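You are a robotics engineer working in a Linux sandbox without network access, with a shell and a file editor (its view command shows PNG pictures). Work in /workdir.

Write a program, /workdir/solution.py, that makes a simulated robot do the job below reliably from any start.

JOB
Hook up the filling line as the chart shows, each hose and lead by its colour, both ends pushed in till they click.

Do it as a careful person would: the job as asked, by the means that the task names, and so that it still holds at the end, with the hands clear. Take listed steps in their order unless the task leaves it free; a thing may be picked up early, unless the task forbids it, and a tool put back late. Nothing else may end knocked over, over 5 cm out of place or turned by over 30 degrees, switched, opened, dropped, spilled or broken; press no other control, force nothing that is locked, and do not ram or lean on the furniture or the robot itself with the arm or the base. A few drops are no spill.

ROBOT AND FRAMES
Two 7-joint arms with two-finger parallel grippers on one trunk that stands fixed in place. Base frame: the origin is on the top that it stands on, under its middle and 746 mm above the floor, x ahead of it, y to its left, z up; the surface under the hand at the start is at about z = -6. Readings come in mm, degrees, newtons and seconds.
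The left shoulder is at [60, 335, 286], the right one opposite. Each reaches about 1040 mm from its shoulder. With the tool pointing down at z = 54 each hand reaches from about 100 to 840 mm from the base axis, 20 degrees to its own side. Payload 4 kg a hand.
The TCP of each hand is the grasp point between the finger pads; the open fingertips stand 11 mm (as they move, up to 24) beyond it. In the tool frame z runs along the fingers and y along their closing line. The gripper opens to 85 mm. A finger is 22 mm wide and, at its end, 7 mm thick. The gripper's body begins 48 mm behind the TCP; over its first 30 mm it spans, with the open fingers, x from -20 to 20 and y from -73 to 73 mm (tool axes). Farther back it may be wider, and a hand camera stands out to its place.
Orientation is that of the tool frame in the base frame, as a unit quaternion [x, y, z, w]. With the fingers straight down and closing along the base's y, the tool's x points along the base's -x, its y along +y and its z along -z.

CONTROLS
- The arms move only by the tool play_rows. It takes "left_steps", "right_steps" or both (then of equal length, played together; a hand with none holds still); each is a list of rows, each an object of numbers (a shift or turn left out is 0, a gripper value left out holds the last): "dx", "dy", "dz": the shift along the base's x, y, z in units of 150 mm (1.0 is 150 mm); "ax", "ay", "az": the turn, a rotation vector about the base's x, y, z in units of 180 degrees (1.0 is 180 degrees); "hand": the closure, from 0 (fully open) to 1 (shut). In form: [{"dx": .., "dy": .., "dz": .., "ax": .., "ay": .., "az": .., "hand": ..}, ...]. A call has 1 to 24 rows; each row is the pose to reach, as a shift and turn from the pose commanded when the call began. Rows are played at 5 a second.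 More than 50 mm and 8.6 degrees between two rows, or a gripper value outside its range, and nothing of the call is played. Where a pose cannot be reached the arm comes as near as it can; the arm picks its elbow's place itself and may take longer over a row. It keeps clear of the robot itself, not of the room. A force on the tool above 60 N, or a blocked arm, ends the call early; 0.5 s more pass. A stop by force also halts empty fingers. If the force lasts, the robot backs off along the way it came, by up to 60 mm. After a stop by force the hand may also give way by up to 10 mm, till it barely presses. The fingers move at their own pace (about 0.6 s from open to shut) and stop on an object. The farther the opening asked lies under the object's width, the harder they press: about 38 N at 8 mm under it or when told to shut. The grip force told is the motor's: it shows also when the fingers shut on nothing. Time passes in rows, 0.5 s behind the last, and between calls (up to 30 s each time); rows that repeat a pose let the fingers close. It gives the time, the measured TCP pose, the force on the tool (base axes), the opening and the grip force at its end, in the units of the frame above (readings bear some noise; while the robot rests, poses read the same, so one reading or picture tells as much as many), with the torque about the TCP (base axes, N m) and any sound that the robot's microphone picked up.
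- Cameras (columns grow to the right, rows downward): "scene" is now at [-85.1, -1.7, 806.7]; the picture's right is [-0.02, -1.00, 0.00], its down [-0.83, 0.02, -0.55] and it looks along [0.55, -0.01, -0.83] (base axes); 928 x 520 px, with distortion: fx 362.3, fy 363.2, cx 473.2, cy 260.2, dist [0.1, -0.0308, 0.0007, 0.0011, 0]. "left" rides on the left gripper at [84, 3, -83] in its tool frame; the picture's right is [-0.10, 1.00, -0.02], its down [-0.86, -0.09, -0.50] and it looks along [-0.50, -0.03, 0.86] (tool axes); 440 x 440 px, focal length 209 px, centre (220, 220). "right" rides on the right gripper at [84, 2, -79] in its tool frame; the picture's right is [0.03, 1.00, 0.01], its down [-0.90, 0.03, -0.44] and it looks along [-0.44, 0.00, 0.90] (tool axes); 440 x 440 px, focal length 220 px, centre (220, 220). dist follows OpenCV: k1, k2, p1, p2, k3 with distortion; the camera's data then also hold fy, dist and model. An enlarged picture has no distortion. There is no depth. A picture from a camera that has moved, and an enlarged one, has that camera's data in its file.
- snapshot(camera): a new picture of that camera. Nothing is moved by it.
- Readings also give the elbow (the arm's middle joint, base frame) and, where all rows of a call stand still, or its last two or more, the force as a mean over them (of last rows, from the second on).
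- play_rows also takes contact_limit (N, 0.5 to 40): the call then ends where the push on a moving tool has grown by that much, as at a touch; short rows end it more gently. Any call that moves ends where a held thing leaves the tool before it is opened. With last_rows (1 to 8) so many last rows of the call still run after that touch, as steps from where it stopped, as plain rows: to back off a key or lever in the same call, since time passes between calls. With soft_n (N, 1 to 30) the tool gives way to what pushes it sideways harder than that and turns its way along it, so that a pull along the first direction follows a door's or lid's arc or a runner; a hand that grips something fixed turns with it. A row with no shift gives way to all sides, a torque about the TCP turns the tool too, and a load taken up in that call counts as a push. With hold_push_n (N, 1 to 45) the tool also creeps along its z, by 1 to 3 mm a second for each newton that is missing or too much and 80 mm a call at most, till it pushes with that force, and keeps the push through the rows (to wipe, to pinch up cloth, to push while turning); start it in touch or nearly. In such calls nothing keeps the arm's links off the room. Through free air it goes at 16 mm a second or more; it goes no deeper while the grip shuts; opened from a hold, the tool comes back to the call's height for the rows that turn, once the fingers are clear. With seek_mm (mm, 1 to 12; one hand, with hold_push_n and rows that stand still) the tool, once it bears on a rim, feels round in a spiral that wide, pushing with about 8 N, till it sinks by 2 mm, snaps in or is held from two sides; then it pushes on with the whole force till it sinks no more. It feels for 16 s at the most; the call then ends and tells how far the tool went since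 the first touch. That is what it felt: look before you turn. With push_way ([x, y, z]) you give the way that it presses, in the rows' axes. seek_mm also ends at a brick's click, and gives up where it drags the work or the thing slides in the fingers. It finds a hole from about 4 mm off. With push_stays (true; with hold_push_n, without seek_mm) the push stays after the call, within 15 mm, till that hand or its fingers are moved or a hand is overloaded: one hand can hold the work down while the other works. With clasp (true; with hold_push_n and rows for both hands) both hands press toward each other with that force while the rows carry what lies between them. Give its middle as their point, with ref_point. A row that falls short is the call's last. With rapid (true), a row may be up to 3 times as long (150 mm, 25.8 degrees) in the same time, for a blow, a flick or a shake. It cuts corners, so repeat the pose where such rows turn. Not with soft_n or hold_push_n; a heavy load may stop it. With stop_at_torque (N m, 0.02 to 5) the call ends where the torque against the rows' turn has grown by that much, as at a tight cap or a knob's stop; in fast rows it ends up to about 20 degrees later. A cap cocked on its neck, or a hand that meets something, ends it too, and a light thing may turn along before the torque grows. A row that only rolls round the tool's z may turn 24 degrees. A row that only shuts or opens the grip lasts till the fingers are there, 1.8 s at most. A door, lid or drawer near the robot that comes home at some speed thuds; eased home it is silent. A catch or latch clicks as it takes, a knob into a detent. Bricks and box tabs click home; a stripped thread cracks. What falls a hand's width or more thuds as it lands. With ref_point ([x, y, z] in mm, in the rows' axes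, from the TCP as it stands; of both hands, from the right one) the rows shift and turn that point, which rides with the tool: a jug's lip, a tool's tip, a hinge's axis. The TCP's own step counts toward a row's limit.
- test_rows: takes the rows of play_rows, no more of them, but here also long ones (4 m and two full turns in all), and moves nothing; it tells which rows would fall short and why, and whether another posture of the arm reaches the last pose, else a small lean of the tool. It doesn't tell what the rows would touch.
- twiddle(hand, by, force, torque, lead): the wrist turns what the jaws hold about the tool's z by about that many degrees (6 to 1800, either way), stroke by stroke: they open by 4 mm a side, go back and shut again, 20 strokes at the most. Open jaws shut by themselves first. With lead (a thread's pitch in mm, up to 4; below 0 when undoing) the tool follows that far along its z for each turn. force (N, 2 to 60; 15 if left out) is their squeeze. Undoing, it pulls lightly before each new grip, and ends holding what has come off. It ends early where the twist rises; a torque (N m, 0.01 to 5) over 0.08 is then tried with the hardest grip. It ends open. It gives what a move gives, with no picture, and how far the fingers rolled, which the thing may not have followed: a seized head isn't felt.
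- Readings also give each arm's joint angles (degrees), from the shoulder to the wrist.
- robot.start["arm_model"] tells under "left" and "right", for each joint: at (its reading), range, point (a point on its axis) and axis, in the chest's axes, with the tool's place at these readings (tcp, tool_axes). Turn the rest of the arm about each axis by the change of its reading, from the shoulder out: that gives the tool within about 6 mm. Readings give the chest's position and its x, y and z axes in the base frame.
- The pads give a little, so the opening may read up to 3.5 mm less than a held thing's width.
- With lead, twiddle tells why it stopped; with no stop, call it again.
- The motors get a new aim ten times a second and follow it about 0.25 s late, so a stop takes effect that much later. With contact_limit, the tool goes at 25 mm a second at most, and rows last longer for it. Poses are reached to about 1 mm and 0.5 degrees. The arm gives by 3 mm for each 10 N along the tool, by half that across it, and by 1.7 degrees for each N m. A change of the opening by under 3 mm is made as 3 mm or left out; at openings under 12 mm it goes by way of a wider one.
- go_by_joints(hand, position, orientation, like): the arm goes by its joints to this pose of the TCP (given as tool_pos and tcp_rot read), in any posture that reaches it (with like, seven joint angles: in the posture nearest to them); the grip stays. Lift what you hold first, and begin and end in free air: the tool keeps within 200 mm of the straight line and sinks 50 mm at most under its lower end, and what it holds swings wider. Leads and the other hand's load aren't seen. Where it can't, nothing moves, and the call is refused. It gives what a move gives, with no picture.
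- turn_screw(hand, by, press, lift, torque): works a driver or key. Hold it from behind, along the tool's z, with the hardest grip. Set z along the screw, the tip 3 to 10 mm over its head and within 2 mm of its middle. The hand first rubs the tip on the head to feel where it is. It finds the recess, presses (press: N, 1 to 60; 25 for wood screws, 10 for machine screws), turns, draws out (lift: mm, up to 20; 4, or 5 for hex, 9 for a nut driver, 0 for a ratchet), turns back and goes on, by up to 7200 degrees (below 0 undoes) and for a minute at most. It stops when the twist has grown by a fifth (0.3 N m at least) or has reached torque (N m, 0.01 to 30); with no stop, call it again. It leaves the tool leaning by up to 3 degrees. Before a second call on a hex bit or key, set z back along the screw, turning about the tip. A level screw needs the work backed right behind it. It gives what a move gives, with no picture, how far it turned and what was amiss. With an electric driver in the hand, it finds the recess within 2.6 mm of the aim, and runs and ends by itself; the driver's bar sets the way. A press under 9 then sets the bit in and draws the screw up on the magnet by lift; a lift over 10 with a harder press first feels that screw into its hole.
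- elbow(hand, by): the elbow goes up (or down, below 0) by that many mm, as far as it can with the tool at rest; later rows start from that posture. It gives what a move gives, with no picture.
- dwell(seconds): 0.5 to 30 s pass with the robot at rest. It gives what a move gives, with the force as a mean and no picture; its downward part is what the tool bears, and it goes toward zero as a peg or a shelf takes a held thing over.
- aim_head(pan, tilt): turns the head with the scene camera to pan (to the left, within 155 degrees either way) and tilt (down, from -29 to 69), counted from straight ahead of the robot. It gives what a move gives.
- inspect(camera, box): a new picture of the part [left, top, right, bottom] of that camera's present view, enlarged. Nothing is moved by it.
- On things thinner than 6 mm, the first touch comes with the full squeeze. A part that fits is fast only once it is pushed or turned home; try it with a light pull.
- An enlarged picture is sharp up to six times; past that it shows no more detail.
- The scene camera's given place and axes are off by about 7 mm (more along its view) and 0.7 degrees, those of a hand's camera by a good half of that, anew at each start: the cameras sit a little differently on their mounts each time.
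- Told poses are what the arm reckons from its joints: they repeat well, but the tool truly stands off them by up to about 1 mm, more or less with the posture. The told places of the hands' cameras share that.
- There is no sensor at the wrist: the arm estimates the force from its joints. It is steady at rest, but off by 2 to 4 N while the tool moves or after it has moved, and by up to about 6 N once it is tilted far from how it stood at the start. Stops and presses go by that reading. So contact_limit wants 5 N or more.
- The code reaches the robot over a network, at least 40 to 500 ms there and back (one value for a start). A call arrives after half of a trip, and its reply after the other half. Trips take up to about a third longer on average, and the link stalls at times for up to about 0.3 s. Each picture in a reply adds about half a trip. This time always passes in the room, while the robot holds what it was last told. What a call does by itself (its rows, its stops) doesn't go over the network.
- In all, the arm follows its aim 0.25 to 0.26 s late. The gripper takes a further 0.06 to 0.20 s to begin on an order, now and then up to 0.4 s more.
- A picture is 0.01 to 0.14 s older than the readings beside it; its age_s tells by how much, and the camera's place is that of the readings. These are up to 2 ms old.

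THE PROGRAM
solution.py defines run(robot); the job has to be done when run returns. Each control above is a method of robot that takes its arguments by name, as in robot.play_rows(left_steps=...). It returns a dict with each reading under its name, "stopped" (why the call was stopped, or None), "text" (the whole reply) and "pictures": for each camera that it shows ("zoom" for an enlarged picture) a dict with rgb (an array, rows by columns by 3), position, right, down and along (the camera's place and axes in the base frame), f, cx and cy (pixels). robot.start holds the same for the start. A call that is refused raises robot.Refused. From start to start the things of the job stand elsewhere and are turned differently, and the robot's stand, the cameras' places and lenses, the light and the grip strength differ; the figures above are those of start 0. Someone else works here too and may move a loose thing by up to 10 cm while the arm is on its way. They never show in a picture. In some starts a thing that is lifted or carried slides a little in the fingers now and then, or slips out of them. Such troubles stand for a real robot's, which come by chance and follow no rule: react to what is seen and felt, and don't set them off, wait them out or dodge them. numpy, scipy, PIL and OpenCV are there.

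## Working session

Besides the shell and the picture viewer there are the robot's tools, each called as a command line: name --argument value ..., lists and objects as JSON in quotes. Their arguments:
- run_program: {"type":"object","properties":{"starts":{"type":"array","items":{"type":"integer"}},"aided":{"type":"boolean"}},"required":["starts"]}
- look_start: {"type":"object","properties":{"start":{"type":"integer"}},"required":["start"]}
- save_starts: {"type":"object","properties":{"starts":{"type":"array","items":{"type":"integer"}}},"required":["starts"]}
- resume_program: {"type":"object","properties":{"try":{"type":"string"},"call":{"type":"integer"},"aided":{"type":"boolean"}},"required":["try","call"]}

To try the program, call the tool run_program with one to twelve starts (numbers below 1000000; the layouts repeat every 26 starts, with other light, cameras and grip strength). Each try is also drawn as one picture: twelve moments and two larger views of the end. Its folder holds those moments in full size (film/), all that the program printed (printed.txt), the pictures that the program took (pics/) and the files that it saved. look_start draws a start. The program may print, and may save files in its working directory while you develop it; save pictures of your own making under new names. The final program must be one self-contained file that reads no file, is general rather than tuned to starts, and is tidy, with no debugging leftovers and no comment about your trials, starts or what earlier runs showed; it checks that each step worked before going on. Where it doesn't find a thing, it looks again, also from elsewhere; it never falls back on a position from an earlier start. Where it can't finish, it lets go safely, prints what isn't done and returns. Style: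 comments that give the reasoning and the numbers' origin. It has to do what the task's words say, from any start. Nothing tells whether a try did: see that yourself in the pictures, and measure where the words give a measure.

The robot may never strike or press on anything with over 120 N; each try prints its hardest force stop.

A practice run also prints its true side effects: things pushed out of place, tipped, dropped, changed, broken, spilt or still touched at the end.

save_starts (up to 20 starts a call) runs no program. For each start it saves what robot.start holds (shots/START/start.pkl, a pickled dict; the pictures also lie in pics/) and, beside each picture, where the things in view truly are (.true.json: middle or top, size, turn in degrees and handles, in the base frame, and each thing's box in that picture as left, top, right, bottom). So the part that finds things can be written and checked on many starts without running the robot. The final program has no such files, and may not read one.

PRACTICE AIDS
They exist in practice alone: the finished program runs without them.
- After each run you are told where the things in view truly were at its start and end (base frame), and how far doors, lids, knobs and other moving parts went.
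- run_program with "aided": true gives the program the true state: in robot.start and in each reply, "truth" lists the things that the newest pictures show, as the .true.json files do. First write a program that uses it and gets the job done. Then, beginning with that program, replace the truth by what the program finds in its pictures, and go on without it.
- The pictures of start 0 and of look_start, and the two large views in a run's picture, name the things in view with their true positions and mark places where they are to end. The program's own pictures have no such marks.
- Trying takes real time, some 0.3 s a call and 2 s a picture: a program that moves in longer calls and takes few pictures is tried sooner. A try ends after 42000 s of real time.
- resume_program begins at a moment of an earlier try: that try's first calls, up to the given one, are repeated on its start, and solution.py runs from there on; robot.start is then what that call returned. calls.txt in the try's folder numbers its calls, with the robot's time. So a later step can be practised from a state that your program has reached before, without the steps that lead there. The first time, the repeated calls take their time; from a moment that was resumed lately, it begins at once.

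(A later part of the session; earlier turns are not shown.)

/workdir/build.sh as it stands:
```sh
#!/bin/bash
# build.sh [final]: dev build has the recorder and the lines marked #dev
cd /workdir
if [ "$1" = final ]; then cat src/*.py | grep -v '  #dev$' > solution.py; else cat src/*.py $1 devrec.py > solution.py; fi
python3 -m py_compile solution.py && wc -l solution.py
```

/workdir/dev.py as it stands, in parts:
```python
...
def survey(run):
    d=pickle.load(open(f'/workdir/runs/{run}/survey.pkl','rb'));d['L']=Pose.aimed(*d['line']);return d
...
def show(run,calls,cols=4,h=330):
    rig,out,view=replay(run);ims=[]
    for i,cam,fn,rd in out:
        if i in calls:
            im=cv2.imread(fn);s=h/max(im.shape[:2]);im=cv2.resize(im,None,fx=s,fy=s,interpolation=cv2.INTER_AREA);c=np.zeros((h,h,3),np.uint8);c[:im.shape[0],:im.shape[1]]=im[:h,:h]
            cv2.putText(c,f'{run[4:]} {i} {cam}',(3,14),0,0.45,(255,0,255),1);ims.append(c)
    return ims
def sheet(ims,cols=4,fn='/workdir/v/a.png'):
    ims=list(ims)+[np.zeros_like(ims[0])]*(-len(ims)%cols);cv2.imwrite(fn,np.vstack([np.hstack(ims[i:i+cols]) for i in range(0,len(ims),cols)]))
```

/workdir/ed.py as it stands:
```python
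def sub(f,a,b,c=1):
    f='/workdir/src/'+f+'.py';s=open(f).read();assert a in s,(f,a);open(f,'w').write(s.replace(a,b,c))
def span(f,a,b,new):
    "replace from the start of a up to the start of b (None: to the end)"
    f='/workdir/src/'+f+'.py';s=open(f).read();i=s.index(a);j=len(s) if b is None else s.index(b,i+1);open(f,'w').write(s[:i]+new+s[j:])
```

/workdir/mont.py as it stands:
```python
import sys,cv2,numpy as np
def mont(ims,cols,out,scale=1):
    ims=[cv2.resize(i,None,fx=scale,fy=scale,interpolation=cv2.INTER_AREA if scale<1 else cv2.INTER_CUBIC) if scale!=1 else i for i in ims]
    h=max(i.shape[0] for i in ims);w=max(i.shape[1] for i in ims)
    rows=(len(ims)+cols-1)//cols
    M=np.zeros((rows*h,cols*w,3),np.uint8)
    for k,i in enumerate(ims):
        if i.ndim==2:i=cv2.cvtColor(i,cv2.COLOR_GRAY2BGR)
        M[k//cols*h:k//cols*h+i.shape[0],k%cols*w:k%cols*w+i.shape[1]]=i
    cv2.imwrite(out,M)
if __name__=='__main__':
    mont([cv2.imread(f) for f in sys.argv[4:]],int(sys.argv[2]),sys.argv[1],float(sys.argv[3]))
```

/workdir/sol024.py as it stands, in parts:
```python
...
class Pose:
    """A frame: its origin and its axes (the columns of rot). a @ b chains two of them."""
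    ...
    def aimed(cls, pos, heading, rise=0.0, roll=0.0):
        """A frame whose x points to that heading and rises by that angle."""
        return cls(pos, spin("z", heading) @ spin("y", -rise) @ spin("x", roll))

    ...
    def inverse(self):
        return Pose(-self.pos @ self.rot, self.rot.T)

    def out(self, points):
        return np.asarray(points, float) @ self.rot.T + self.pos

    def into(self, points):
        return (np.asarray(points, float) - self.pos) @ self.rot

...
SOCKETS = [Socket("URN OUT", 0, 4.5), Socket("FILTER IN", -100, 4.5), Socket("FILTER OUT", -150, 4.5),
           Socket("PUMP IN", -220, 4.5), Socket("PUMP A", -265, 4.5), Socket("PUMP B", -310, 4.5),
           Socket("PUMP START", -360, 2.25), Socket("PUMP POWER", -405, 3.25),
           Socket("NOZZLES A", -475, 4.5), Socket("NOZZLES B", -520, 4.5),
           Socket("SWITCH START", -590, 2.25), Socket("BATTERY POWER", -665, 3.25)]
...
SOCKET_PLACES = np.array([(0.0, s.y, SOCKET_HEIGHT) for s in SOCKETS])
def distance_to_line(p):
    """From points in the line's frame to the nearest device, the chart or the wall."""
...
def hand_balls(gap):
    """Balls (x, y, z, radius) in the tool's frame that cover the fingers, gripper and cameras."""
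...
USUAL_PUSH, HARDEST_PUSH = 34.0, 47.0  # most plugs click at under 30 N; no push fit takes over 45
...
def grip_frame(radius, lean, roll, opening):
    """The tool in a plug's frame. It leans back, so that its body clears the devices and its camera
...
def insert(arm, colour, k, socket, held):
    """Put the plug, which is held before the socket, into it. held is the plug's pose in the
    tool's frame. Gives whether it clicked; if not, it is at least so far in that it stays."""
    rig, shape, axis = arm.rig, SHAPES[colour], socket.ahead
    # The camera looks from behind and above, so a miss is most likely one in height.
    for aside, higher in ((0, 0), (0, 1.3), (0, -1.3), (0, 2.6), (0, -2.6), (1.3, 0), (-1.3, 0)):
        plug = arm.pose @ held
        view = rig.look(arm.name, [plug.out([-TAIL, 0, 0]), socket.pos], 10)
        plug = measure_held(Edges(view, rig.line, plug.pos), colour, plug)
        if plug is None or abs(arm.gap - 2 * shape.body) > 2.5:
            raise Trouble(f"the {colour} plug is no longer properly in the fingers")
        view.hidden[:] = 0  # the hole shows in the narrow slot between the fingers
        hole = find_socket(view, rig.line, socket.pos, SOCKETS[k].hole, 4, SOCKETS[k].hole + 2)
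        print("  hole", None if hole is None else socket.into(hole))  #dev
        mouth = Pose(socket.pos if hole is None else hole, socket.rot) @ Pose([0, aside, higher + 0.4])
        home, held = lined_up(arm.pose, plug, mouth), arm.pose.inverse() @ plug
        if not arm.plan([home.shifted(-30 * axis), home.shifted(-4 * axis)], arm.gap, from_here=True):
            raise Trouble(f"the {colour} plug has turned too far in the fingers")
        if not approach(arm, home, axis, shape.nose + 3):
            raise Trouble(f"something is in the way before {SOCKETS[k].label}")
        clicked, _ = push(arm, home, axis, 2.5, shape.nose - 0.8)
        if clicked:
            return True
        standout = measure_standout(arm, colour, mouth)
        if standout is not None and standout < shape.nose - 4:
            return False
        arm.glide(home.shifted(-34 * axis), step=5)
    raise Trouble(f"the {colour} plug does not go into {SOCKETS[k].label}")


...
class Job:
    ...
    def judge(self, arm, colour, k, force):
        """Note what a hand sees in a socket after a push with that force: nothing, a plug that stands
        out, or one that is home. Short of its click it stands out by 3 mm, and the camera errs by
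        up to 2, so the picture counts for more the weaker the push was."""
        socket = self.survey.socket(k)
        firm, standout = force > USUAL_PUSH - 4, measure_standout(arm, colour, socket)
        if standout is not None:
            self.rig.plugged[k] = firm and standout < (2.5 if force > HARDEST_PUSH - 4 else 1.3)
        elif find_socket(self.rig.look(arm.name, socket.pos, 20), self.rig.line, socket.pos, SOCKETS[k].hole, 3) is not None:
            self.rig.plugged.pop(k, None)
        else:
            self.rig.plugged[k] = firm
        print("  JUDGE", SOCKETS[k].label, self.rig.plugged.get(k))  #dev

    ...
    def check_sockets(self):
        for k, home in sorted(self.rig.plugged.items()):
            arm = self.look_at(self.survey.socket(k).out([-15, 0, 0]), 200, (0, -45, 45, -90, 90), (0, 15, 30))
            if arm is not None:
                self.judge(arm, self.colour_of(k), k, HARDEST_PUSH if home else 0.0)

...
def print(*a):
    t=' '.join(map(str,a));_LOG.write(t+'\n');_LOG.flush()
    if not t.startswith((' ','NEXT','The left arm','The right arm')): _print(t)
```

```bash
cd /workdir && cat src/d_kin.py
```

```text
# ---------------------------------------------------------------------------------- the arms

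JOINT_GIVE = np.array([1.05, 0.4, 1.1, 1.25, 3.2, 2.5, 2.5]) / 1000  # radians for each N m, as the joints read under load


class Kinematics:
    """One arm. With all joints at zero it points straight up and its axes are z, y, z, y, z, y, z."""

    def __init__(self, model, chest):
        points = np.array(model["point"] + [model["tcp"]], float) + chest
        axes = np.array(model["axis"], float)
        tool = np.array(model["tool_axes"], float).T
        for i in range(7):
            back = turn(-model["at"][i] * unit(axes[i]))
            points[i + 1:] = (points[i + 1:] - points[i]) @ back.T + points[i]
            axes[i + 1:] = axes[i + 1:] @ back.T
            tool = back @ tool
        self.sign = np.sign(axes[np.arange(7), [2, 1, 2, 1, 2, 1, 2]])
        self.root, self.links, self.tool = points[0], np.diff(points, axis=0), np.round(tool)
        self.low, self.high = np.array(model["range"], float).T
        self.shoulder = np.array([points[0, 0], points[0, 1], points[1, 2]])
        self.upper, self.fore, self.hand = np.diff(points[1::2, 2])

    def forward(self, q):
        """The seven joints' points and the TCP (..., 8, 3), and the tool's axes."""
        q = np.asarray(q, float) * self.sign
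        rot = np.eye(3)
        points = [np.broadcast_to(self.root, q.shape[:-1] + (3,))]
        for i, axis in enumerate("zyzyzyz"):
            rot = rot @ spin(axis, q[..., i])
            points.append(points[-1] + rot @ self.links[i])
        return np.stack(points, -2), rot @ self.tool

    def jacobian(self, q):
        """How the TCP shifts (m) and turns (rad) for a radian of each joint: (..., 7, 6)."""
        points, rot = self.forward(np.asarray(q)[..., None, :] + np.vstack([np.zeros(7), np.eye(7) * 1e-3]))
        twist = rot[..., 1:, :, :] @ np.swapaxes(rot[..., :1, :, :], -1, -2)
        shift = (points[..., 1:, 7, :] - points[..., :1, 7, :]) / 1000
        return np.concatenate([shift, twist[..., [2, 0, 1], [1, 2, 0]]], -1) / np.radians(1e-3)

    def strength(self, q, way):
        """How hard the tool can push that way: a wrist joint stalls at a good 8 N m."""
        return 8.2 / abs(self.jacobian(q)[..., 4:, :3] @ way).max(-1)

    def margin(self, q):
        """How far the joint nearest to its stop is from it."""
        return np.minimum(q - self.low, self.high - q).min(-1)

    @staticmethod
    def _zyz(m, flip):
        first = np.arctan2(flip * m[:, 1, 2], flip * m[:, 0, 2])
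        middle = flip * np.arccos(np.clip(m[:, 2, 2], -1, 1))
        last = np.arctan2(flip * m[:, 2, 1], -flip * m[:, 2, 0])
        return np.degrees(np.stack([first, middle, last], -1))

    def postures(self, tool):
        """All postures that put the TCP there: the elbow swung round the line from the shoulder
        to the wrist, with the shoulder and the wrist each folded either way."""
        swing, shoulder_flip, wrist_flip = (g.ravel() for g in np.meshgrid(
            np.radians(np.arange(-80, 81, 8.0)), (1.0, -1.0), (1.0, -1.0)))
        wrist = tool.pos - tool.rot[:, 2] * self.hand
        aim = np.tile(wrist, (len(swing), 1))
        # The closed form leaves out the joints' sideways offsets (13 mm); two more rounds mend that.
        for _ in range(3):
            span = length(aim - self.shoulder)
            way = (aim - self.shoulder) / span[:, None]
            bend = np.arccos(np.clip((span ** 2 - self.upper ** 2 - self.fore ** 2)
                                     / (2 * self.upper * self.fore), -1, 1))
            lift = np.arctan2(self.fore * np.sin(bend), self.upper + self.fore * np.cos(bend))
            side = unit(np.cross([0, 0, 1.0], unit(wrist - self.shoulder)))
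            up = unit(np.cross(way, side))
            out = np.cos(swing)[:, None] * up + np.sin(swing)[:, None] * np.cross(up, way)
            along = np.cos(lift)[:, None] * way + np.sin(lift)[:, None] * out
            hinge = np.cross(out, way)
            upper = np.stack([np.cross(hinge, along), hinge, along], -1)
            rest = (upper @ spin("y", np.degrees(bend))).transpose(0, 2, 1) @ tool.rot @ self.tool.T
            q = np.c_[self._zyz(upper, shoulder_flip), np.degrees(bend), self._zyz(rest, wrist_flip)] * self.sign
            miss = tool.pos - self.forward(q)[0][:, 7]
            aim += miss
        return q[(length(miss) < 2) & (self.margin(q) > 4)]


def fingertip(gap):
    """How far the fingertips stand beyond the TCP. They swing on 57 mm links: 11 open, 24 shut."""
    return np.sqrt(57.15 ** 2 - (gap / 2 - 5.4) ** 2) - 33.2


def hand_balls(gap):
    """Balls (x, y, z, radius) in the tool's frame that cover the fingers, gripper and cameras."""
    tip, half = fingertip(gap), gap / 2
    balls = [(0, 0, -100, 44), (0, 0, -140, 48), (50, 0, -100, 24), (88, 0, -92, 30), (50, 28, -160, 32), (50, -28, -160, 32)]
    for side in (1, -1):
        balls += [(x, side * (half + 3.5), tip - z, 4) for x in (-7, 7) for z in (4, 22)]
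        balls += [(0, side * y, z, 17) for y, z in np.linspace((half + 14, tip - 52), (49, -69), 3)]  # the linkage
        balls += [(0, side * 20, -62, 21)]
    return np.array(balls, float)


def finger_solids(gap):
    """The corners of the fingers' parts in the tool's frame, to mask them in the hand's pictures."""
    tip, half = fingertip(gap), gap / 2
    parts = [(13, [(half - 1.5, tip + 2.5), (half + 10, tip + 2.5), (half - 1.5, tip - 40), (half + 15, tip - 40)]),
             (22, [(half - 1, tip - 35), (half + 18, tip - 35), (half + 36, tip - 50), (78, -75), (0, -75)]),
             (22, [(0, -46), (45, -46), (45, -75), (0, -75)])]
    return [np.array([(x, side * y, z) for x in (-wide, wide) for y, z in outline], float)
            for wide, outline in parts for side in (1, -1)]


def to_segment(points, a, b):
    share = np.clip(((points - a) * (b - a)).sum(-1) / np.maximum(((b - a) ** 2).sum(-1), 1e-9), 0, 1)
    return length(points - a - share[..., None] * (b - a))


# The head's mast as capsules (end, end, radius): its foot with the turning plate, and its pole.
MAST = [(np.array([0, 0, 0.0]), np.array([0, 0, 90.0]), 56), (np.array([-40, 0, 105.0]), np.array([50, 0, 105.0]), 30),
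        (np.array([-10, 0, 110.0]), np.array([-100, 0, 800.0]), 30)]
PAD_HALF = 11.0  # half a finger's width
FREE_HEIGHT = 100.0  # the TCP travels at least so high over the bench, clear of all cords


class Arm:
    """One arm: its readings, its planning and its moves."""

    def __init__(self, rig, name):
        start = rig.robot.start
        self.rig, self.name = rig, name
        self.kin = Kinematics(start["arm_model"][name], np.array(start["chest position"]))
        self.aim = self.pose  # the commanded pose, from which rows count
        self.lens = View(start["pictures"][name])
        self.mount = self.pose.inverse() @ self.lens.told
        self.mount_error = Pose(np.zeros(3))  # the camera's true place, in the frame of its told one

    def _read(self, what):
        return np.array(self.rig.readings[f"{self.name}_{what}"], float)

    @property
    def pose(self):
        return Pose(self._read("tool_pos"), Rot.from_quat(self._read("tcp_rot")).as_matrix())

    @property
    def joints(self):
        return self._read("joint angles")

    @property
    def force(self):
        return self._read("wrist_force")

    @property
    def gap(self):
        return float(self._read("finger_gap"))

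    @property
    def other(self):
        return self.rig.arms[HANDS[1 - HANDS.index(self.name)]]

    def capsules(self):
        """Column, shoulder, upper arm, forearm and hand as they stand: (end, end, radius)."""
        p = self.kin.forward(self.joints)[0]
        foot = np.append(self.kin.shoulder[:2], 0.0)
        return [(foot, p[1], 50), (p[1], p[1], 72), (p[1], p[3], 58), (p[3], p[5], 58), (p[5], p[6], 58), (p[6], p[7], 100)]

    # --- planning

    def clearance(self, q, gap):
        """Free room round the arm's links and round its hand, for each posture."""
        p, rot = self.kin.forward(q)
        balls = hand_balls(gap)
        hand = p[:, 7, None] + np.einsum("nij,kj->nki", rot, balls[:, :3])
        links = np.stack([p[:, a] + s * (p[:, b] - p[:, a]) for a, b, shares in (
            (1, 3, (0.4, 0.6, 0.8, 1.0)), (3, 5, (0.25, 0.5, 0.75, 1.0)), (5, 6, (0.35, 0.7))) for s in shares], 1)
        points = np.concatenate([links, hand], 1)
        # The links are 45 mm in radius and up to 70 over a joint; 10 more allow for the elbow's drift.
        radii = np.concatenate([[58, 58, 62, 78, 60, 55, 55, 66, 52, 50], balls[:, 3]])
        room = self.rig.room_distance(points)
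        for a, b, radius in MAST + self.other.capsules():
            room = np.minimum(room, to_segment(points, a, b) - radius - 10)
        own = [(a, b, r) for a, b, r in self.capsules()[:2]] + [(p[:, 1, None], p[:, 3, None], 50)]
        for a, b, radius in own:
            room[:, 7:] = np.minimum(room[:, 7:], to_segment(points[:, 7:], a, b) - radius - 10)
        room -= radii
        return room[:, :10].min(1), room[:, 10:].min(1)

    def options(self, tool, gap):
        """The clear postures for a pose, with a cost for being near a stop, a singularity or a thing."""
        q = self.kin.postures(tool)
        q = q[(q[:, 3] > 16) & (abs(q[:, 5]) > 8)]
        if not len(q):
            return q, np.zeros(0)
        links, hand = self.clearance(q, gap)
        cost = (3 * ramp(self.kin.margin(q), 18, 4) ** 2 + 2 * ramp(abs(q[:, 5]), 25, 8) ** 2
                + 2 * ramp(q[:, 3], 45, 16) ** 2 + 3 * ramp(links, 50, 0) ** 2)
        clear = (links > 0) & (hand > 0)
        return q[clear], cost[clear]

    def plan(self, tools, gap, from_here=False, push=None):
        """The cheapest smooth run of postures through these poses as (cost, postures), or None.
        The cost is roughly in seconds. With from_here, the first follows smoothly on the present one.
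        push is a force that the last should be able to give."""
        last, total, steps = self.joints[None], np.zeros(1), []
        for tool in tools:
            q, cost = self.options(tool, gap)
            if not len(q):
                return None
            change = abs(q[:, None] - last[None])
            through = total + change.max(-1) / 40 + length(change) / 60
            if steps or from_here:
                through = through + np.where(change.max(-1) > 45, np.inf, (change.max(-1) / 30) ** 2)
            last, total = q, through.min(1) + cost * 4 / (len(tools) + 3)
            if not np.isfinite(total).any():
                return None
            steps.append((q, through.argmin(1)))
        if push is not None:
            total = total + 2 * np.maximum(length(push) - self.kin.strength(last, unit(push)), 0)
        k, run = total.argmin(), []
        for q, came_from in reversed(steps):
            run.insert(0, q[k])
            k = came_from[k]
        return total.min(), run

    def _route(self, goal, attempt):
        """A short, clear way to a posture, straight in the joints or by way of one or two others;
        None if none is found. Each attempt gives another."""
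        here = self.joints
        ends = np.array([here, goal])
        floor = min(self.rig.bench + FREE_HEIGHT, *(self.kin.forward(ends)[0][:, 7, 2] - 5))
        least = min(5.0, np.minimum(*self.clearance(ends, self.gap)).min() - 1)

        def clear(a, b):
            q = np.linspace(a, b, int(abs(b - a).max() / 2.5) + 2)
            return self.kin.forward(q)[0][:, 7, 2].min() >= floor and np.minimum(*self.clearance(q, self.gap)).min() >= least

        if attempt == 0 and clear(here, goal):
            return [here, goal]
        rng = np.random.default_rng(attempt)
        vias = here + rng.uniform(0, 1, (300, 1)) * (goal - here) + rng.uniform(5, 50, (300, 1)) * rng.normal(size=(300, 7))
        vias[::2, 1] *= rng.uniform(0.4, 1, 150)  # there is more room with the shoulder raised
        vias = np.clip(vias, self.kin.low + 12, self.kin.high - 6)
        firsts, lasts = vias[[clear(here, via) for via in vias]], vias[[clear(via, goal) for via in vias]]
        between = length(firsts[:, None] - lasts)
        total = length(firsts - here)[:, None] + between + 15 * (between > 0) + length(goal - lasts)
        for i, j in zip(*np.unravel_index(np.argsort(total, axis=None)[:600], total.shape)):
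            if clear(firsts[i], lasts[j]):
                return [here, firsts[i], lasts[j], goal] if between[i, j] else [here, firsts[i], goal]
        return None

    # --- moving

    def _by_joints(self, q, tool=None):
        if tool is None:
            points, rot = self.kin.forward(q)
            tool = Pose(points[7], rot)
        reply = self.rig.call("go_by_joints", hand=self.name, position=tool.pos.tolist(),
                              orientation=Rot.from_matrix(tool.rot).as_quat().tolist(), like=q.tolist())
        self.aim = self.pose if reply["stopped"] else tool
        if reply["stopped"]:
            raise Trouble(f"the {self.name} arm was stopped: {reply['stopped']}")

    def _legs(self, a, b):
        """Postures from a to b, so close that the robot keeps to the checked way (the last joint only
        rolls the tool). It refuses a leg on which the tool, or the wrist behind a level hand, sinks by 50 mm."""
        points, rot = self.kin.forward(np.linspace(a, b, 9))
        wrist, tool = points[:, 5, 2], points[:, 7, 2]
        sinks = max(min(tool[0], tool[-1]) - tool.min(), (wrist[0] - wrist[-1] - max(tool[0] - tool[-1], 0)) * (rot[-1, 2, 2] > -0.3))
        count = int(np.ceil(max(abs(b - a)[:6].max() / 50, abs(b - a)[6] / 120, sinks / 40)))
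        if count < 2:
            return [b]
        stops = np.linspace(a, b, count + 1)
        return [q for ends in zip(stops, stops[1:]) for q in self._legs(*ends)]

    def travel(self, goal, tool=None):
        """Go to a posture through free air."""
        for attempt in range(6):
            way = self._route(goal, attempt)
            if way is None:
                continue
            try:
                for q in [q for ends in zip(way, way[1:]) for q in self._legs(*ends)][:-1]:
                    self._by_joints(q)
                self._by_joints(goal, tool)
                return
            except self.rig.robot.Refused as refusal:
                print(f"The {self.name} arm tries another way: {refusal}")
        raise Trouble(f"the {self.name} arm finds no clear way")

    def go(self, tool):
        """Go to a pose through free air; False if no clear posture reaches it."""
        plan = self.plan([tool], self.gap)
        if plan:
            self.travel(plan[1][0], tool)
        return plan is not None

    def brace(self, tools, push):
        """With the tool at rest, swing the elbow to where the arm can go on through these poses and
        then give that push: two wrist joints have to share it."""
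        plan = self.plan([self.aim] * 4 + tools, self.gap, from_here=True, push=push)
        for q in plan[1][:4] if plan else []:
            if abs(q - self.joints).max() > 7:
                self._by_joints(q, self.aim)

    def glide(self, *tools, step=20.0, gap=None, limit=None):
        """Move the tool through these poses on straight lines, step mm a row. With a limit it stops
        where it meets that force. True if it got to the end."""
        poses, last = [], self.aim
        for tool in tools:
            shift, rotvec = tool.pos - last.pos, turn_vector(tool.rot @ last.rot.T)
            count = int(np.ceil(max(length(shift) / step, length(rotvec) / 6.0, 0.1)))
            poses += [Pose(last.pos + s * shift, turn(s * rotvec) @ last.rot) for s in np.arange(1, count + 1) / count]
            last = tool
        for first in range(0, len(poses), 24):
            part, rows = poses[first:first + 24], []
            for pose in part:
                numbers = np.r_[(pose.pos - self.aim.pos) / 150, turn_vector(pose.rot @ self.aim.rot.T) / 180]
                rows.append(dict(zip(("dx", "dy", "dz", "ax", "ay", "az"), numbers.tolist())))
                if gap is not None:
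                    rows[-1]["hand"] = float(np.clip(1 - gap / 85, 0, 1))
            guard = {} if limit is None else {"contact_limit": limit}
            if self.rig.call("play_rows", **{f"{self.name}_steps": rows}, **guard)["stopped"]:
                self.aim = self.pose
                return False
            self.aim = part[-1]
        return True

    def settle(self, tool, limit=None):
        """Reach a pose closely: the arm stops up to 1 mm off its aim, so aim past by what is missing."""
        if not self.glide(tool, limit=limit):
            return False
        for _ in range(4):
            lack, twist = tool.pos - self.pose.pos, turn_vector(tool.rot @ self.pose.rot.T)
            if length(lack) < 0.2 and length(twist) < 0.3 or length(self.aim.pos + lack - tool.pos) > 4:
                break
            self.glide(Pose(self.aim.pos + lack, turn(twist) @ self.aim.rot))
        return True

    def set_gap(self, gap):
        if gap == 0 or abs(self.gap - gap) > 2.5:
            self.glide(self.aim, self.aim, gap=gap)

    def rise(self):
        """Straight up to the height of free travel."""
        lack = self.rig.bench + FREE_HEIGHT + 25 - self.aim.pos[2]
        if lack > 20:
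            self.glide(self.aim.shifted(lack * UP))

    def park(self):
        """Fold the arm over its own column: there it hides nothing and is out of the other's way."""
        here = self.joints
        rests = [np.array([j1, j2, j3, 72.0, j5, j6, np.clip(here[6], -155, 155)])
                 for j1, j2, j3 in ((0, -24, 0), (155, 24, 160), (-155, 24, -160))
                 for j5, j6 in ((0, 103), (158, -103), (-158, -103))]
        goal = min(rests, key=lambda q: length(q - here))
        if abs(goal - here).max() > 12:
            self.rise()
            self.travel(goal)


class Rig:
    """The robot: its newest readings, what it heard, its cameras and the room round it."""

    def __init__(self, robot):
        self.robot, self.readings, self.heard = robot, dict(robot.start), ""
        self.arms = {name: Arm(self, name) for name in HANDS}
        self.head = View(robot.start["pictures"]["scene"])
        self.line = None
        self.plugged = {}  # socket's number: whether its plug is known to be home

    def call(self, control, **arguments):
        reply = getattr(self.robot, control)(**arguments)
        self.readings.update(reply)
        self.heard += str(reply.get("heard") or "")
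        return reply

    @property
    def bench(self):
        return 0.0 if self.line is None else self.line.pos[2]

    def room_distance(self, points):
        """From these points to the nearest device, or plug that sits in one."""
        if self.line is None:
            return np.full(points.shape[:-1], 1e3)
        local = self.line.into(points)
        return np.min([distance_to_line(local)] + [to_segment(local, SOCKET_PLACES[k], SOCKET_PLACES[k] - (30, 0, 0)) - 8
                                                   for k in self.plugged], 0)

    def look(self, camera, points=None, margin=0.0):
        """A new picture; with points, enlarged to hold them and so many mm round them."""
        arm = self.arms.get(camera)
        if points is None:
            view = View(self.call("snapshot", camera=camera)["pictures"][camera])
            if arm is None:
                self.head = view
        else:
            lens = self.head if arm is None else arm.lens
            if arm is not None:
                lens.pose = arm.pose @ arm.mount @ arm.mount_error
            points = np.atleast_2d(points)
            uv, pad = lens.project(points), margin * lens.pixels_per_mm(points)[:, None]
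            low, high = np.clip((uv - pad).min(0), 0, lens.size), np.clip((uv + pad).max(0), 0, lens.size)
            half = np.maximum((high - low) / 2, lens.size / 12)  # past six times it gets no sharper
            middle = np.clip((low + high) / 2, half, lens.size - half)
            box = np.round(np.r_[middle - half, middle + half]).astype(int).tolist()
            view = View(self.call("inspect", camera=camera, box=box)["pictures"]["zoom"])
        if arm is not None:
            view.pose = view.told @ arm.mount_error
        self._mask_robot(view, arm)
        return view

    def _mask_robot(self, view, own):
        """Mark where the robot shows, for its white arms and black fingers look like the leads."""
        solids, capsules = [], list(MAST)
        for arm in self.arms.values():
            capsules += arm.capsules()[:3] if arm is own else arm.capsules()
            x, y, _ = arm.kin.shoulder
            solids.append(np.array([(x + a, y + b, self.bench) for a in (-62, 62) for b in (-62, 62)]))  # its foot plate
        if own is not None:
            solids += [own.pose.out(corners) for corners in finger_solids(own.gap)]
        for corners in solids:
            if view.pose.into(corners)[:, 2].min() > 5:
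                cv2.fillConvexPoly(view.hidden, cv2.convexHull(view.project(corners).astype(np.int32)), 1)
        ball = unit(np.array([p for p in itertools.product((-1, 0, 1), repeat=3) if any(p)]))
        for a, b, radius in capsules:
            for centre in np.linspace(a, b, int(2 * length(b - a) / radius) + 1):
                corners = centre + 1.08 * radius * ball
                if view.pose.into(corners)[:, 2].min() > 60:
                    cv2.fillConvexPoly(view.hidden, cv2.convexHull(view.project(corners).astype(np.int32)), 1)
```

```bash
cd /workdir && rm -f v/a.png && cat > t25.py <<'E'
from dev import *
ims=show('024_start6',[313,314,317],h=420)+show('024_start25',[124,125,128],h=420)
sheet(ims,3)
for run,cs in (('024_start6',[316,317,318,319,320]),('024_start25',[127,128,129,130]),('024_start23',range(150,156)),('024_start6',range(162,168))):
    log=pickle.load(open(f'runs/{run}/log.pkl','rb'));d=survey(run)
    for c in cs:
        n,a,r=log[c]
        h='left' if 'left_steps' in a else 'right'
        if n=='play_rows': print(run,c,n,h,d['L'].into(r[h+'_tool_pos']),r[h+'_wrist_force'],r[h+'_wrist_torque'],r[h+'_finger_gap'],(r['stopped'] or '')[:20])
E
python3 t25.py; grep -A8 "call 338" runs/024_start6/log.txt | cut -c1-170
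```

```text
024_start6 316 play_rows right [ -57.65 -414.64   60.76] [-0.4, -2.5, 1.0] [0.26, -0.2, 0.16] 25.5 
024_start6 318 play_rows right [ -58.5  -412.13   34.86] [-0.7, -0.5, -0.7] [-0.03, -0.09, 0.02] 25.5 stopped in row 2 (ri
024_start6 319 play_rows right [ -57.6  -412.14   35.66] [-1.9, -1.9, 2.8] [0.23, -0.32, -0.01] 25.5 stopped in row 1 (ri
024_start6 320 play_rows right [ -57.42 -413.05  124.56] [-0.7, -3.8, -1.7] [0.62, -0.03, -0.25] 25.5 
024_start25 127 play_rows left [ -53.6  -349.01   60.25] [0.5, 0.3, -0.8] [-0.02, 0.16, 0.17] 19.6 
024_start25 129 play_rows left [ -53.53 -346.71   40.25] [-0.6, -1.0, 0.0] [0.15, -0.11, 0.0] 19.6 stopped in row 2 (le
024_start25 130 play_rows left [ -54.22 -347.92   39.45] [-1.0, -1.3, 0.0] [0.28, -0.12, -0.12] 19.6 stopped in row 1 (le
024_start23 155 play_rows left [-212.89 -560.57  106.27] [-2.5, 0.1, 1.0] [-0.07, -0.29, 0.36] 21.6 
024_start6 162 play_rows left [-230.76 -429.62  106.66] [-0.6, -2.2, 1.0] [0.34, -0.17, -0.13] 21.6 
024_start6 163 play_rows left [-230.86 -429.92   54.56] [-0.6, 1.0, 2.9] [-0.05, -0.17, -0.02] 21.6 
024_start6 165 play_rows left [-229.59 -431.24   32.46] [0.4, 0.4, 8.0] [-0.05, -0.03, -0.1] 21.6 
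024_start6 166 play_rows left [-230.26 -429.63  125.06] [0.2, 1.1, -1.5] [-0.16, -0.09, 0.09] 21.6 
NEXT white [(40, [-67.0, -400.0], None), (22, [-183.0, -755.0], 'right')] call 338
  lying white [ 331.1 -597.6   10.7] h-146.4 r-7.4 3.7 0.91
  HOOK right SWITCH START swing 147 at [-171. -743.   11.] h-147 lean 10 roll 0 endroll 0 open 26 slide 0 cost 4.0 to [-120. -590.]
  lying white [ 331.6 -597.2   10.1] h-146.1 r-2.9 3.1 0.88
  took right gap 14.1 grip 43.3 off [-0.63 -0.22 -0.01]
  held [-1.2 -0.3  0.3] h0.1 r0.2 0.79
  hole [-0.   -0.43 -0.63]
  push cap 34 [0.7 0.3] -16.8:0 -13.9:0 -11.6:2 -9.9:5 -7.0:5 -6.3:10 -5.2:14 -4.6:18 -0.8:14! [0.2 0.7]
  standout [-0.  -0.2  0.5] h0.1 r1.2 0.97
```

View /workdir/v/a.png

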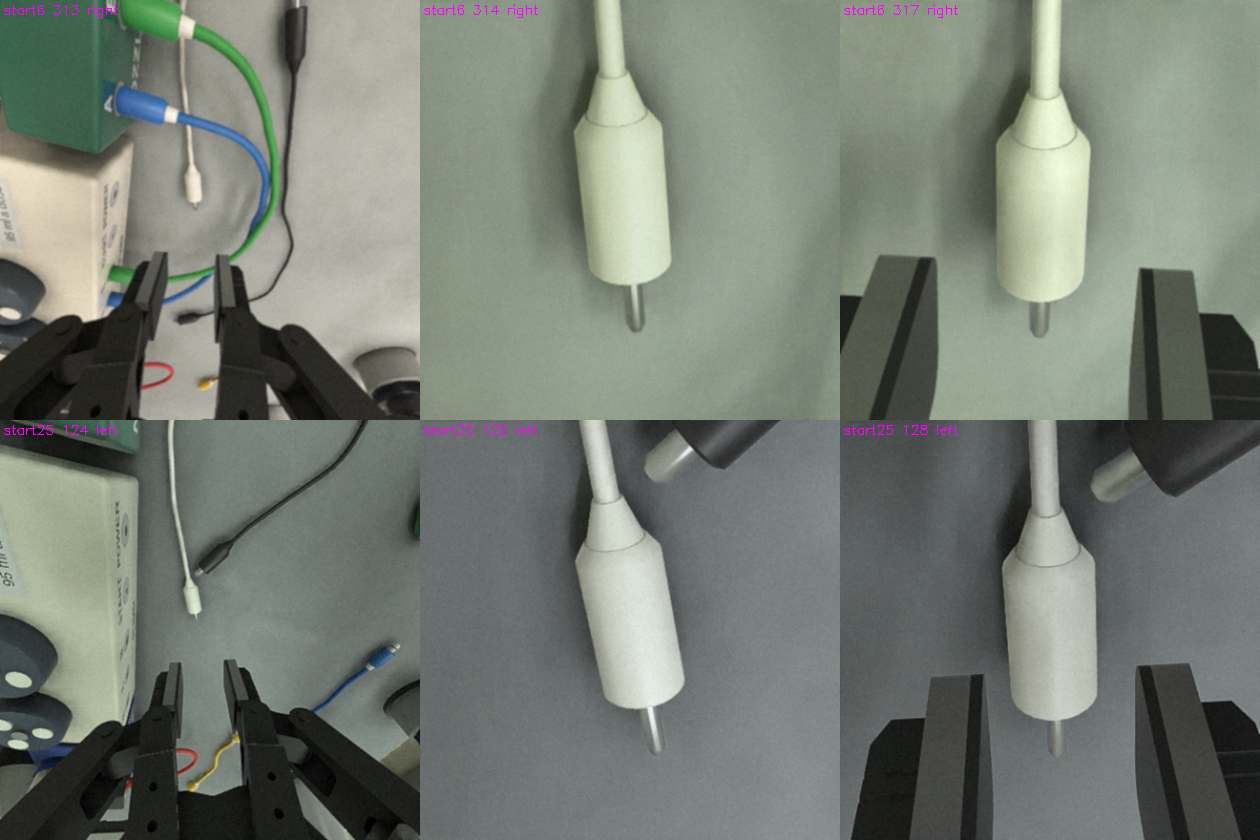

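```bash
cd /workdir && cat > t25.py <<'E'
from dev import *
for run,c,h in (('024_start6',318,'right'),('024_start6',319,'right'),('024_start25',129,'left'),('024_start25',130,'left')):
    log=pickle.load(open(f'runs/{run}/log.pkl','rb'));d=survey(run);r=log[c][2]
    T=d['L'].inverse()@Pose(r[h+'_tool_pos'],Rot.from_quat(r[h+'_tcp_rot']).as_matrix())
    b=hand_balls(r[h+'_finger_gap']);cl=distance_to_line(T.out(b[:,:3]))-b[:,3]
    k=np.argsort(cl)[:3];print(run,c,r[h+'_finger_gap'],cl[k],b[k].tolist())
    e=T.into([(0,y,80) for y in T.pos[1]+np.arange(-20,41,10)]);print(e)
for lean in (5,10,20):
  for roll in (0,15,30):
    for k in (0,1,4,10,11):
        T=Pose.aimed(SOCKET_PLACES[k],0,0,roll)@grip_frame(8,lean,0,28);b=hand_balls(28);cl=distance_to_line(T.out(b[:,:3]))-b[:,3];cl=cl[b[:,3]>4]
        print(round(cl.min(),1),end=' ')
    print(lean,roll)
E
python3 t25.py
```

```text
024_start6 318 25.5 [3.05 7.2  9.48] [[0.0, -37.875, -48.762304257403, 17.0], [0.0, -49.0, -69.0, 17.0], [88.0, 0.0, -92.0, 30.0]]
[[ 28.78 -49.23 -51.07]
 [ 19.44 -52.38 -49.37]
 [ 10.11 -55.54 -47.67]
 [  0.77 -58.69 -45.98]
 [ -8.57 -61.85 -44.28]
 [-17.9  -65.   -42.58]
 [-27.24 -68.16 -40.89]]
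024_start6 319 25.5 [2.53 7.97 9.9 ] [[0.0, -37.875, -48.762304257403, 17.0], [0.0, -49.0, -69.0, 17.0], [88.0, 0.0, -92.0, 30.0]]
[[ 28.76 -48.56 -49.98]
 [ 19.43 -51.71 -48.29]
 [ 10.09 -54.87 -46.6 ]
 [  0.75 -58.02 -44.91]
 [ -8.59 -61.17 -43.22]
 [-17.93 -64.32 -41.53]
 [-27.27 -67.47 -39.84]]
024_start25 129 19.6 [ 1.47 10.12 11.6 ] [[0.0, -36.4, -48.60981528666407, 17.0], [88.0, 0.0, -92.0, 30.0], [0.0, -49.0, -69.0, 17.0]]
[[ 28.84 -44.13 -45.46]
 [ 19.56 -47.43 -43.74]
 [ 10.28 -50.73 -42.02]
 [  1.   -54.04 -40.3 ]
 [ -8.28 -57.34 -38.58]
 [-17.56 -60.65 -36.86]
 [-26.84 -63.95 -35.14]]
024_start25 130 19.6 [ 1.96 10.45 11.1 ] [[0.0, -36.4, -48.60981528666407, 17.0], [88.0, 0.0, -92.0, 30.0], [0.0, -49.0, -69.0, 17.0]]
[[ 29.2  -44.86 -46.03]
 [ 19.91 -48.16 -44.36]
 [ 10.62 -51.46 -42.69]
 [  1.33 -54.77 -41.02]
 [ -7.96 -58.07 -39.35]
 [-17.25 -61.37 -37.68]
 [-26.54 -64.68 -36.01]]
6.8 2.8 6.8 6.8 3.6 5 0
6.5 2.8 3.8 3.9 3.5 5 15
5.9 3.2 3.5 3.5 4.2 5 30
10.9 10.9 10.9 10.9 8.1 10 0
10.6 8.2 8.2 8.3 8.0 10 15
13.0 8.0 8.0 8.0 8.6 10 30
18.4 18.4 18.4 18.4 16.4 20 0
18.2 16.5 16.5 16.5 16.3 20 15
21.5 16.3 16.3 16.3 16.7 20 30
```

```bash
cd /workdir && python3 - <<'E'
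from ed import *
sub('d_kin',"np.linspace((half + 14, tip - 52), (49, -69), 3)]","np.linspace((half + 17, tip - 52), (56, -69), 3)]")
sub('j_plug',"SOCKETS[k].hole, 4, SOCKETS[k].hole + 2)","SOCKETS[k].hole, 6.5, SOCKETS[k].hole + 2)")
sub('k_job',"200, (0, -45, 45, -90, 90), (0, 15, 30))","200, (0, -25, 25, -50, 50), (10, 20, 35))")
sub('k_job',"""Short of its click it stands out by 3 mm, and the camera errs by
        up to 2, so the picture counts for more the weaker the push was.\"\"\"""","""Short of its click it stands out by 2 to 3 mm, and the camera errs
        by up to 1.5, so the picture counts for more the weaker the push was.\"\"\"""")
sub('k_job',"(2.5 if force > HARDEST_PUSH - 4 else 1.3)","(2.3 if force > HARDEST_PUSH - 4 else 1.3)")
sub('k_job',"socket.pos, SOCKETS[k].hole, 3) is not None","socket.pos, SOCKETS[k].hole, 5) is not None")
E
cat t24.py; grep -h "  hole" runs/02[34]_*/log.txt | awk '{print}' | grep -c None; grep -h "  hole" runs/02[34]_*/log.txt | wc -l; grep -B3 -A3 "hole None" runs/02[34]_*/log.txt | cut -c1-200 | head -50
```

```text
import dev
from dev import *
res=[];ims=[]
def go(run):
    rig,out,view=replay(run);S=Survey(rig);log=pickle.load(open(f'runs/{run}/log.pkl','rb'))
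    for j,(c,cam,fn,rd) in enumerate(out):
        if cam=='scene' or log[c][0]!='inspect' or c<40: continue
        if log[c+1][0]=='play_rows' and 'contact_limit' in log[c+1][1] and rd[cam+'_finger_gap']<19 if c+1<len(log) else 0: continue
        v=view(j);d=[length(v.project(S.socket(k).out([-17,0,0]))-v.size/2)/v.pixels_per_mm(S.socket(k).pos) for k in range(12)];k=int(np.argmin(d))
        if d[k]>5: continue
        col=next(c for c in WIRING if k in WIRING[c]);e=Edges(v,rig.line,S.socket(k).pos);dev.enlarged=lambda *a:e
        txt=[];dev.print=lambda *a:txt.append(a)
        so=measure_standout(None,col,S.socket(k));sk=find_disc(e,S.socket(k))
        res.append((run,c,k,so,txt[0][1][1:],txt[0][2],txt[1][2]))
        if so is None or abs(so)>1.5:
            print(res[-1][:3],so and round(so,1),*res[-1][4:],rd[cam+'_finger_gap'])
            im=bgr(v.rgb);a=np.linspace(0,6.28,30)
            for p in v.project(sk.out(DISC*np.c_[0*a,np.cos(a),np.sin(a)])): cv2.circle(im,tuple(p.round().astype(int).tolist()),2,(255,0,255),-1)
            im=cv2.resize(im,(220,260),interpolation=cv2.INTER_AREA);cv2.putText(im,f'{run[9:]} {c}',(3,14),0,.5,(0,0,255),1);ims.append(im)
for r in sys.argv[1:]: go(r)
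x=np.array([r[3] for r in res if r[3] is not None]);x=x[abs(x)<1.5];print(len(res),x.mean(),x.std(),np.percentile([r[5] for r in res],[0,5,50]))
if ims: sheet(ims[:18],6)
1
217
runs/024_start15/log.txt-  lying green [191. -82.   2.] h98.6 r-0.2 -1.1 1.0
runs/024_start15/log.txt-  took left gap 16.3 grip 43.5 off [ 0.37  0.11 -0.36]
runs/024_start15/log.txt-  held [-0.5  0.7 -0.5] h0.2 r0.5 1.0
runs/024_start15/log.txt:  hole None
runs/024_start15/log.txt-  push cap 35 [-0.3 -0.5] -15.3:0 -13.0:4 -12.7:8 -11.9:9 -9.2:8 -8.8:12 -8.2:15 -7.8:18 -7.2:21 -3.1:20! [ 1.5 -1.7]
runs/024_start15/log.txt-  standout [-3.6  1.  -0.4] h-0.2 r-0.7 0.93
runs/024_start15/log.txt-  JUDGE PUMP B False
```

```bash
cd /workdir && ./build.sh && head -30 t14.py && (timeout 500 python3 t14.py 2>&1 | tail -12) && python3 -m pyflakes solution.py 2>&1 | head
```

```text
1916 solution.py
# smoke test of the planning branches
from dev import *
rig,out,view=replay('018_start13');L=rig.line;J=job_of(rig);rig.plugged={k:True for k in (0,1,2,3,4,8,7,11,10)};J.rng=np.random.default_rng(0)
j=at_call(out,419);m=BenchMap(rig,[view(j)]);s=m.plugs('white')[0]
for t in range(6):
    mv=J.hookup_move(m,s);print(t,mv and describe(mv,rig))
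    if not mv: mv=plan_tow(rig,m,s,6,0,J.anchor('white'),[],J.rng if t>2 else None);print('  tow',mv and (mv.hold.radius,describe(mv,rig)))
    J.visited.append(('white',s.pose.pos))
a=rig.arms['left'];print(len(a._legs(a.joints,a.joints+60)),len(a._legs(a.joints,a.joints)))
0 at [-131. -303.    7.] h90 lean 10 roll 0 endroll 0 open 20 slide 14 cost 5.3 to [-120. -360.]
1 at [-131. -303.    7.] h90 lean 10 roll 0 endroll 0 open 20 slide 14 cost 5.3 to [-120. -360.]
2 None
  tow (7, 'at [-131. -303.    7.] h90 lean 0 roll 0 endroll 0 open 20 slide 14 cost 4.3 to [-191. -305.]')
3 None
  tow (7, 'at [-131. -303.    7.] h90 lean 0 roll 0 endroll 0 open 20 slide 14 cost 5.9 to [-191. -305.]')
4 at [-131. -303.    7.] h90 lean 10 roll 0 endroll 0 open 20 slide 14 cost 5.3 to [-120. -360.]
5 at [-131. -303.    7.] h90 lean 10 roll 0 endroll 0 open 20 slide 14 cost 5.3 to [-120. -360.]
11 1
python3.13: No module named pyflakes
```

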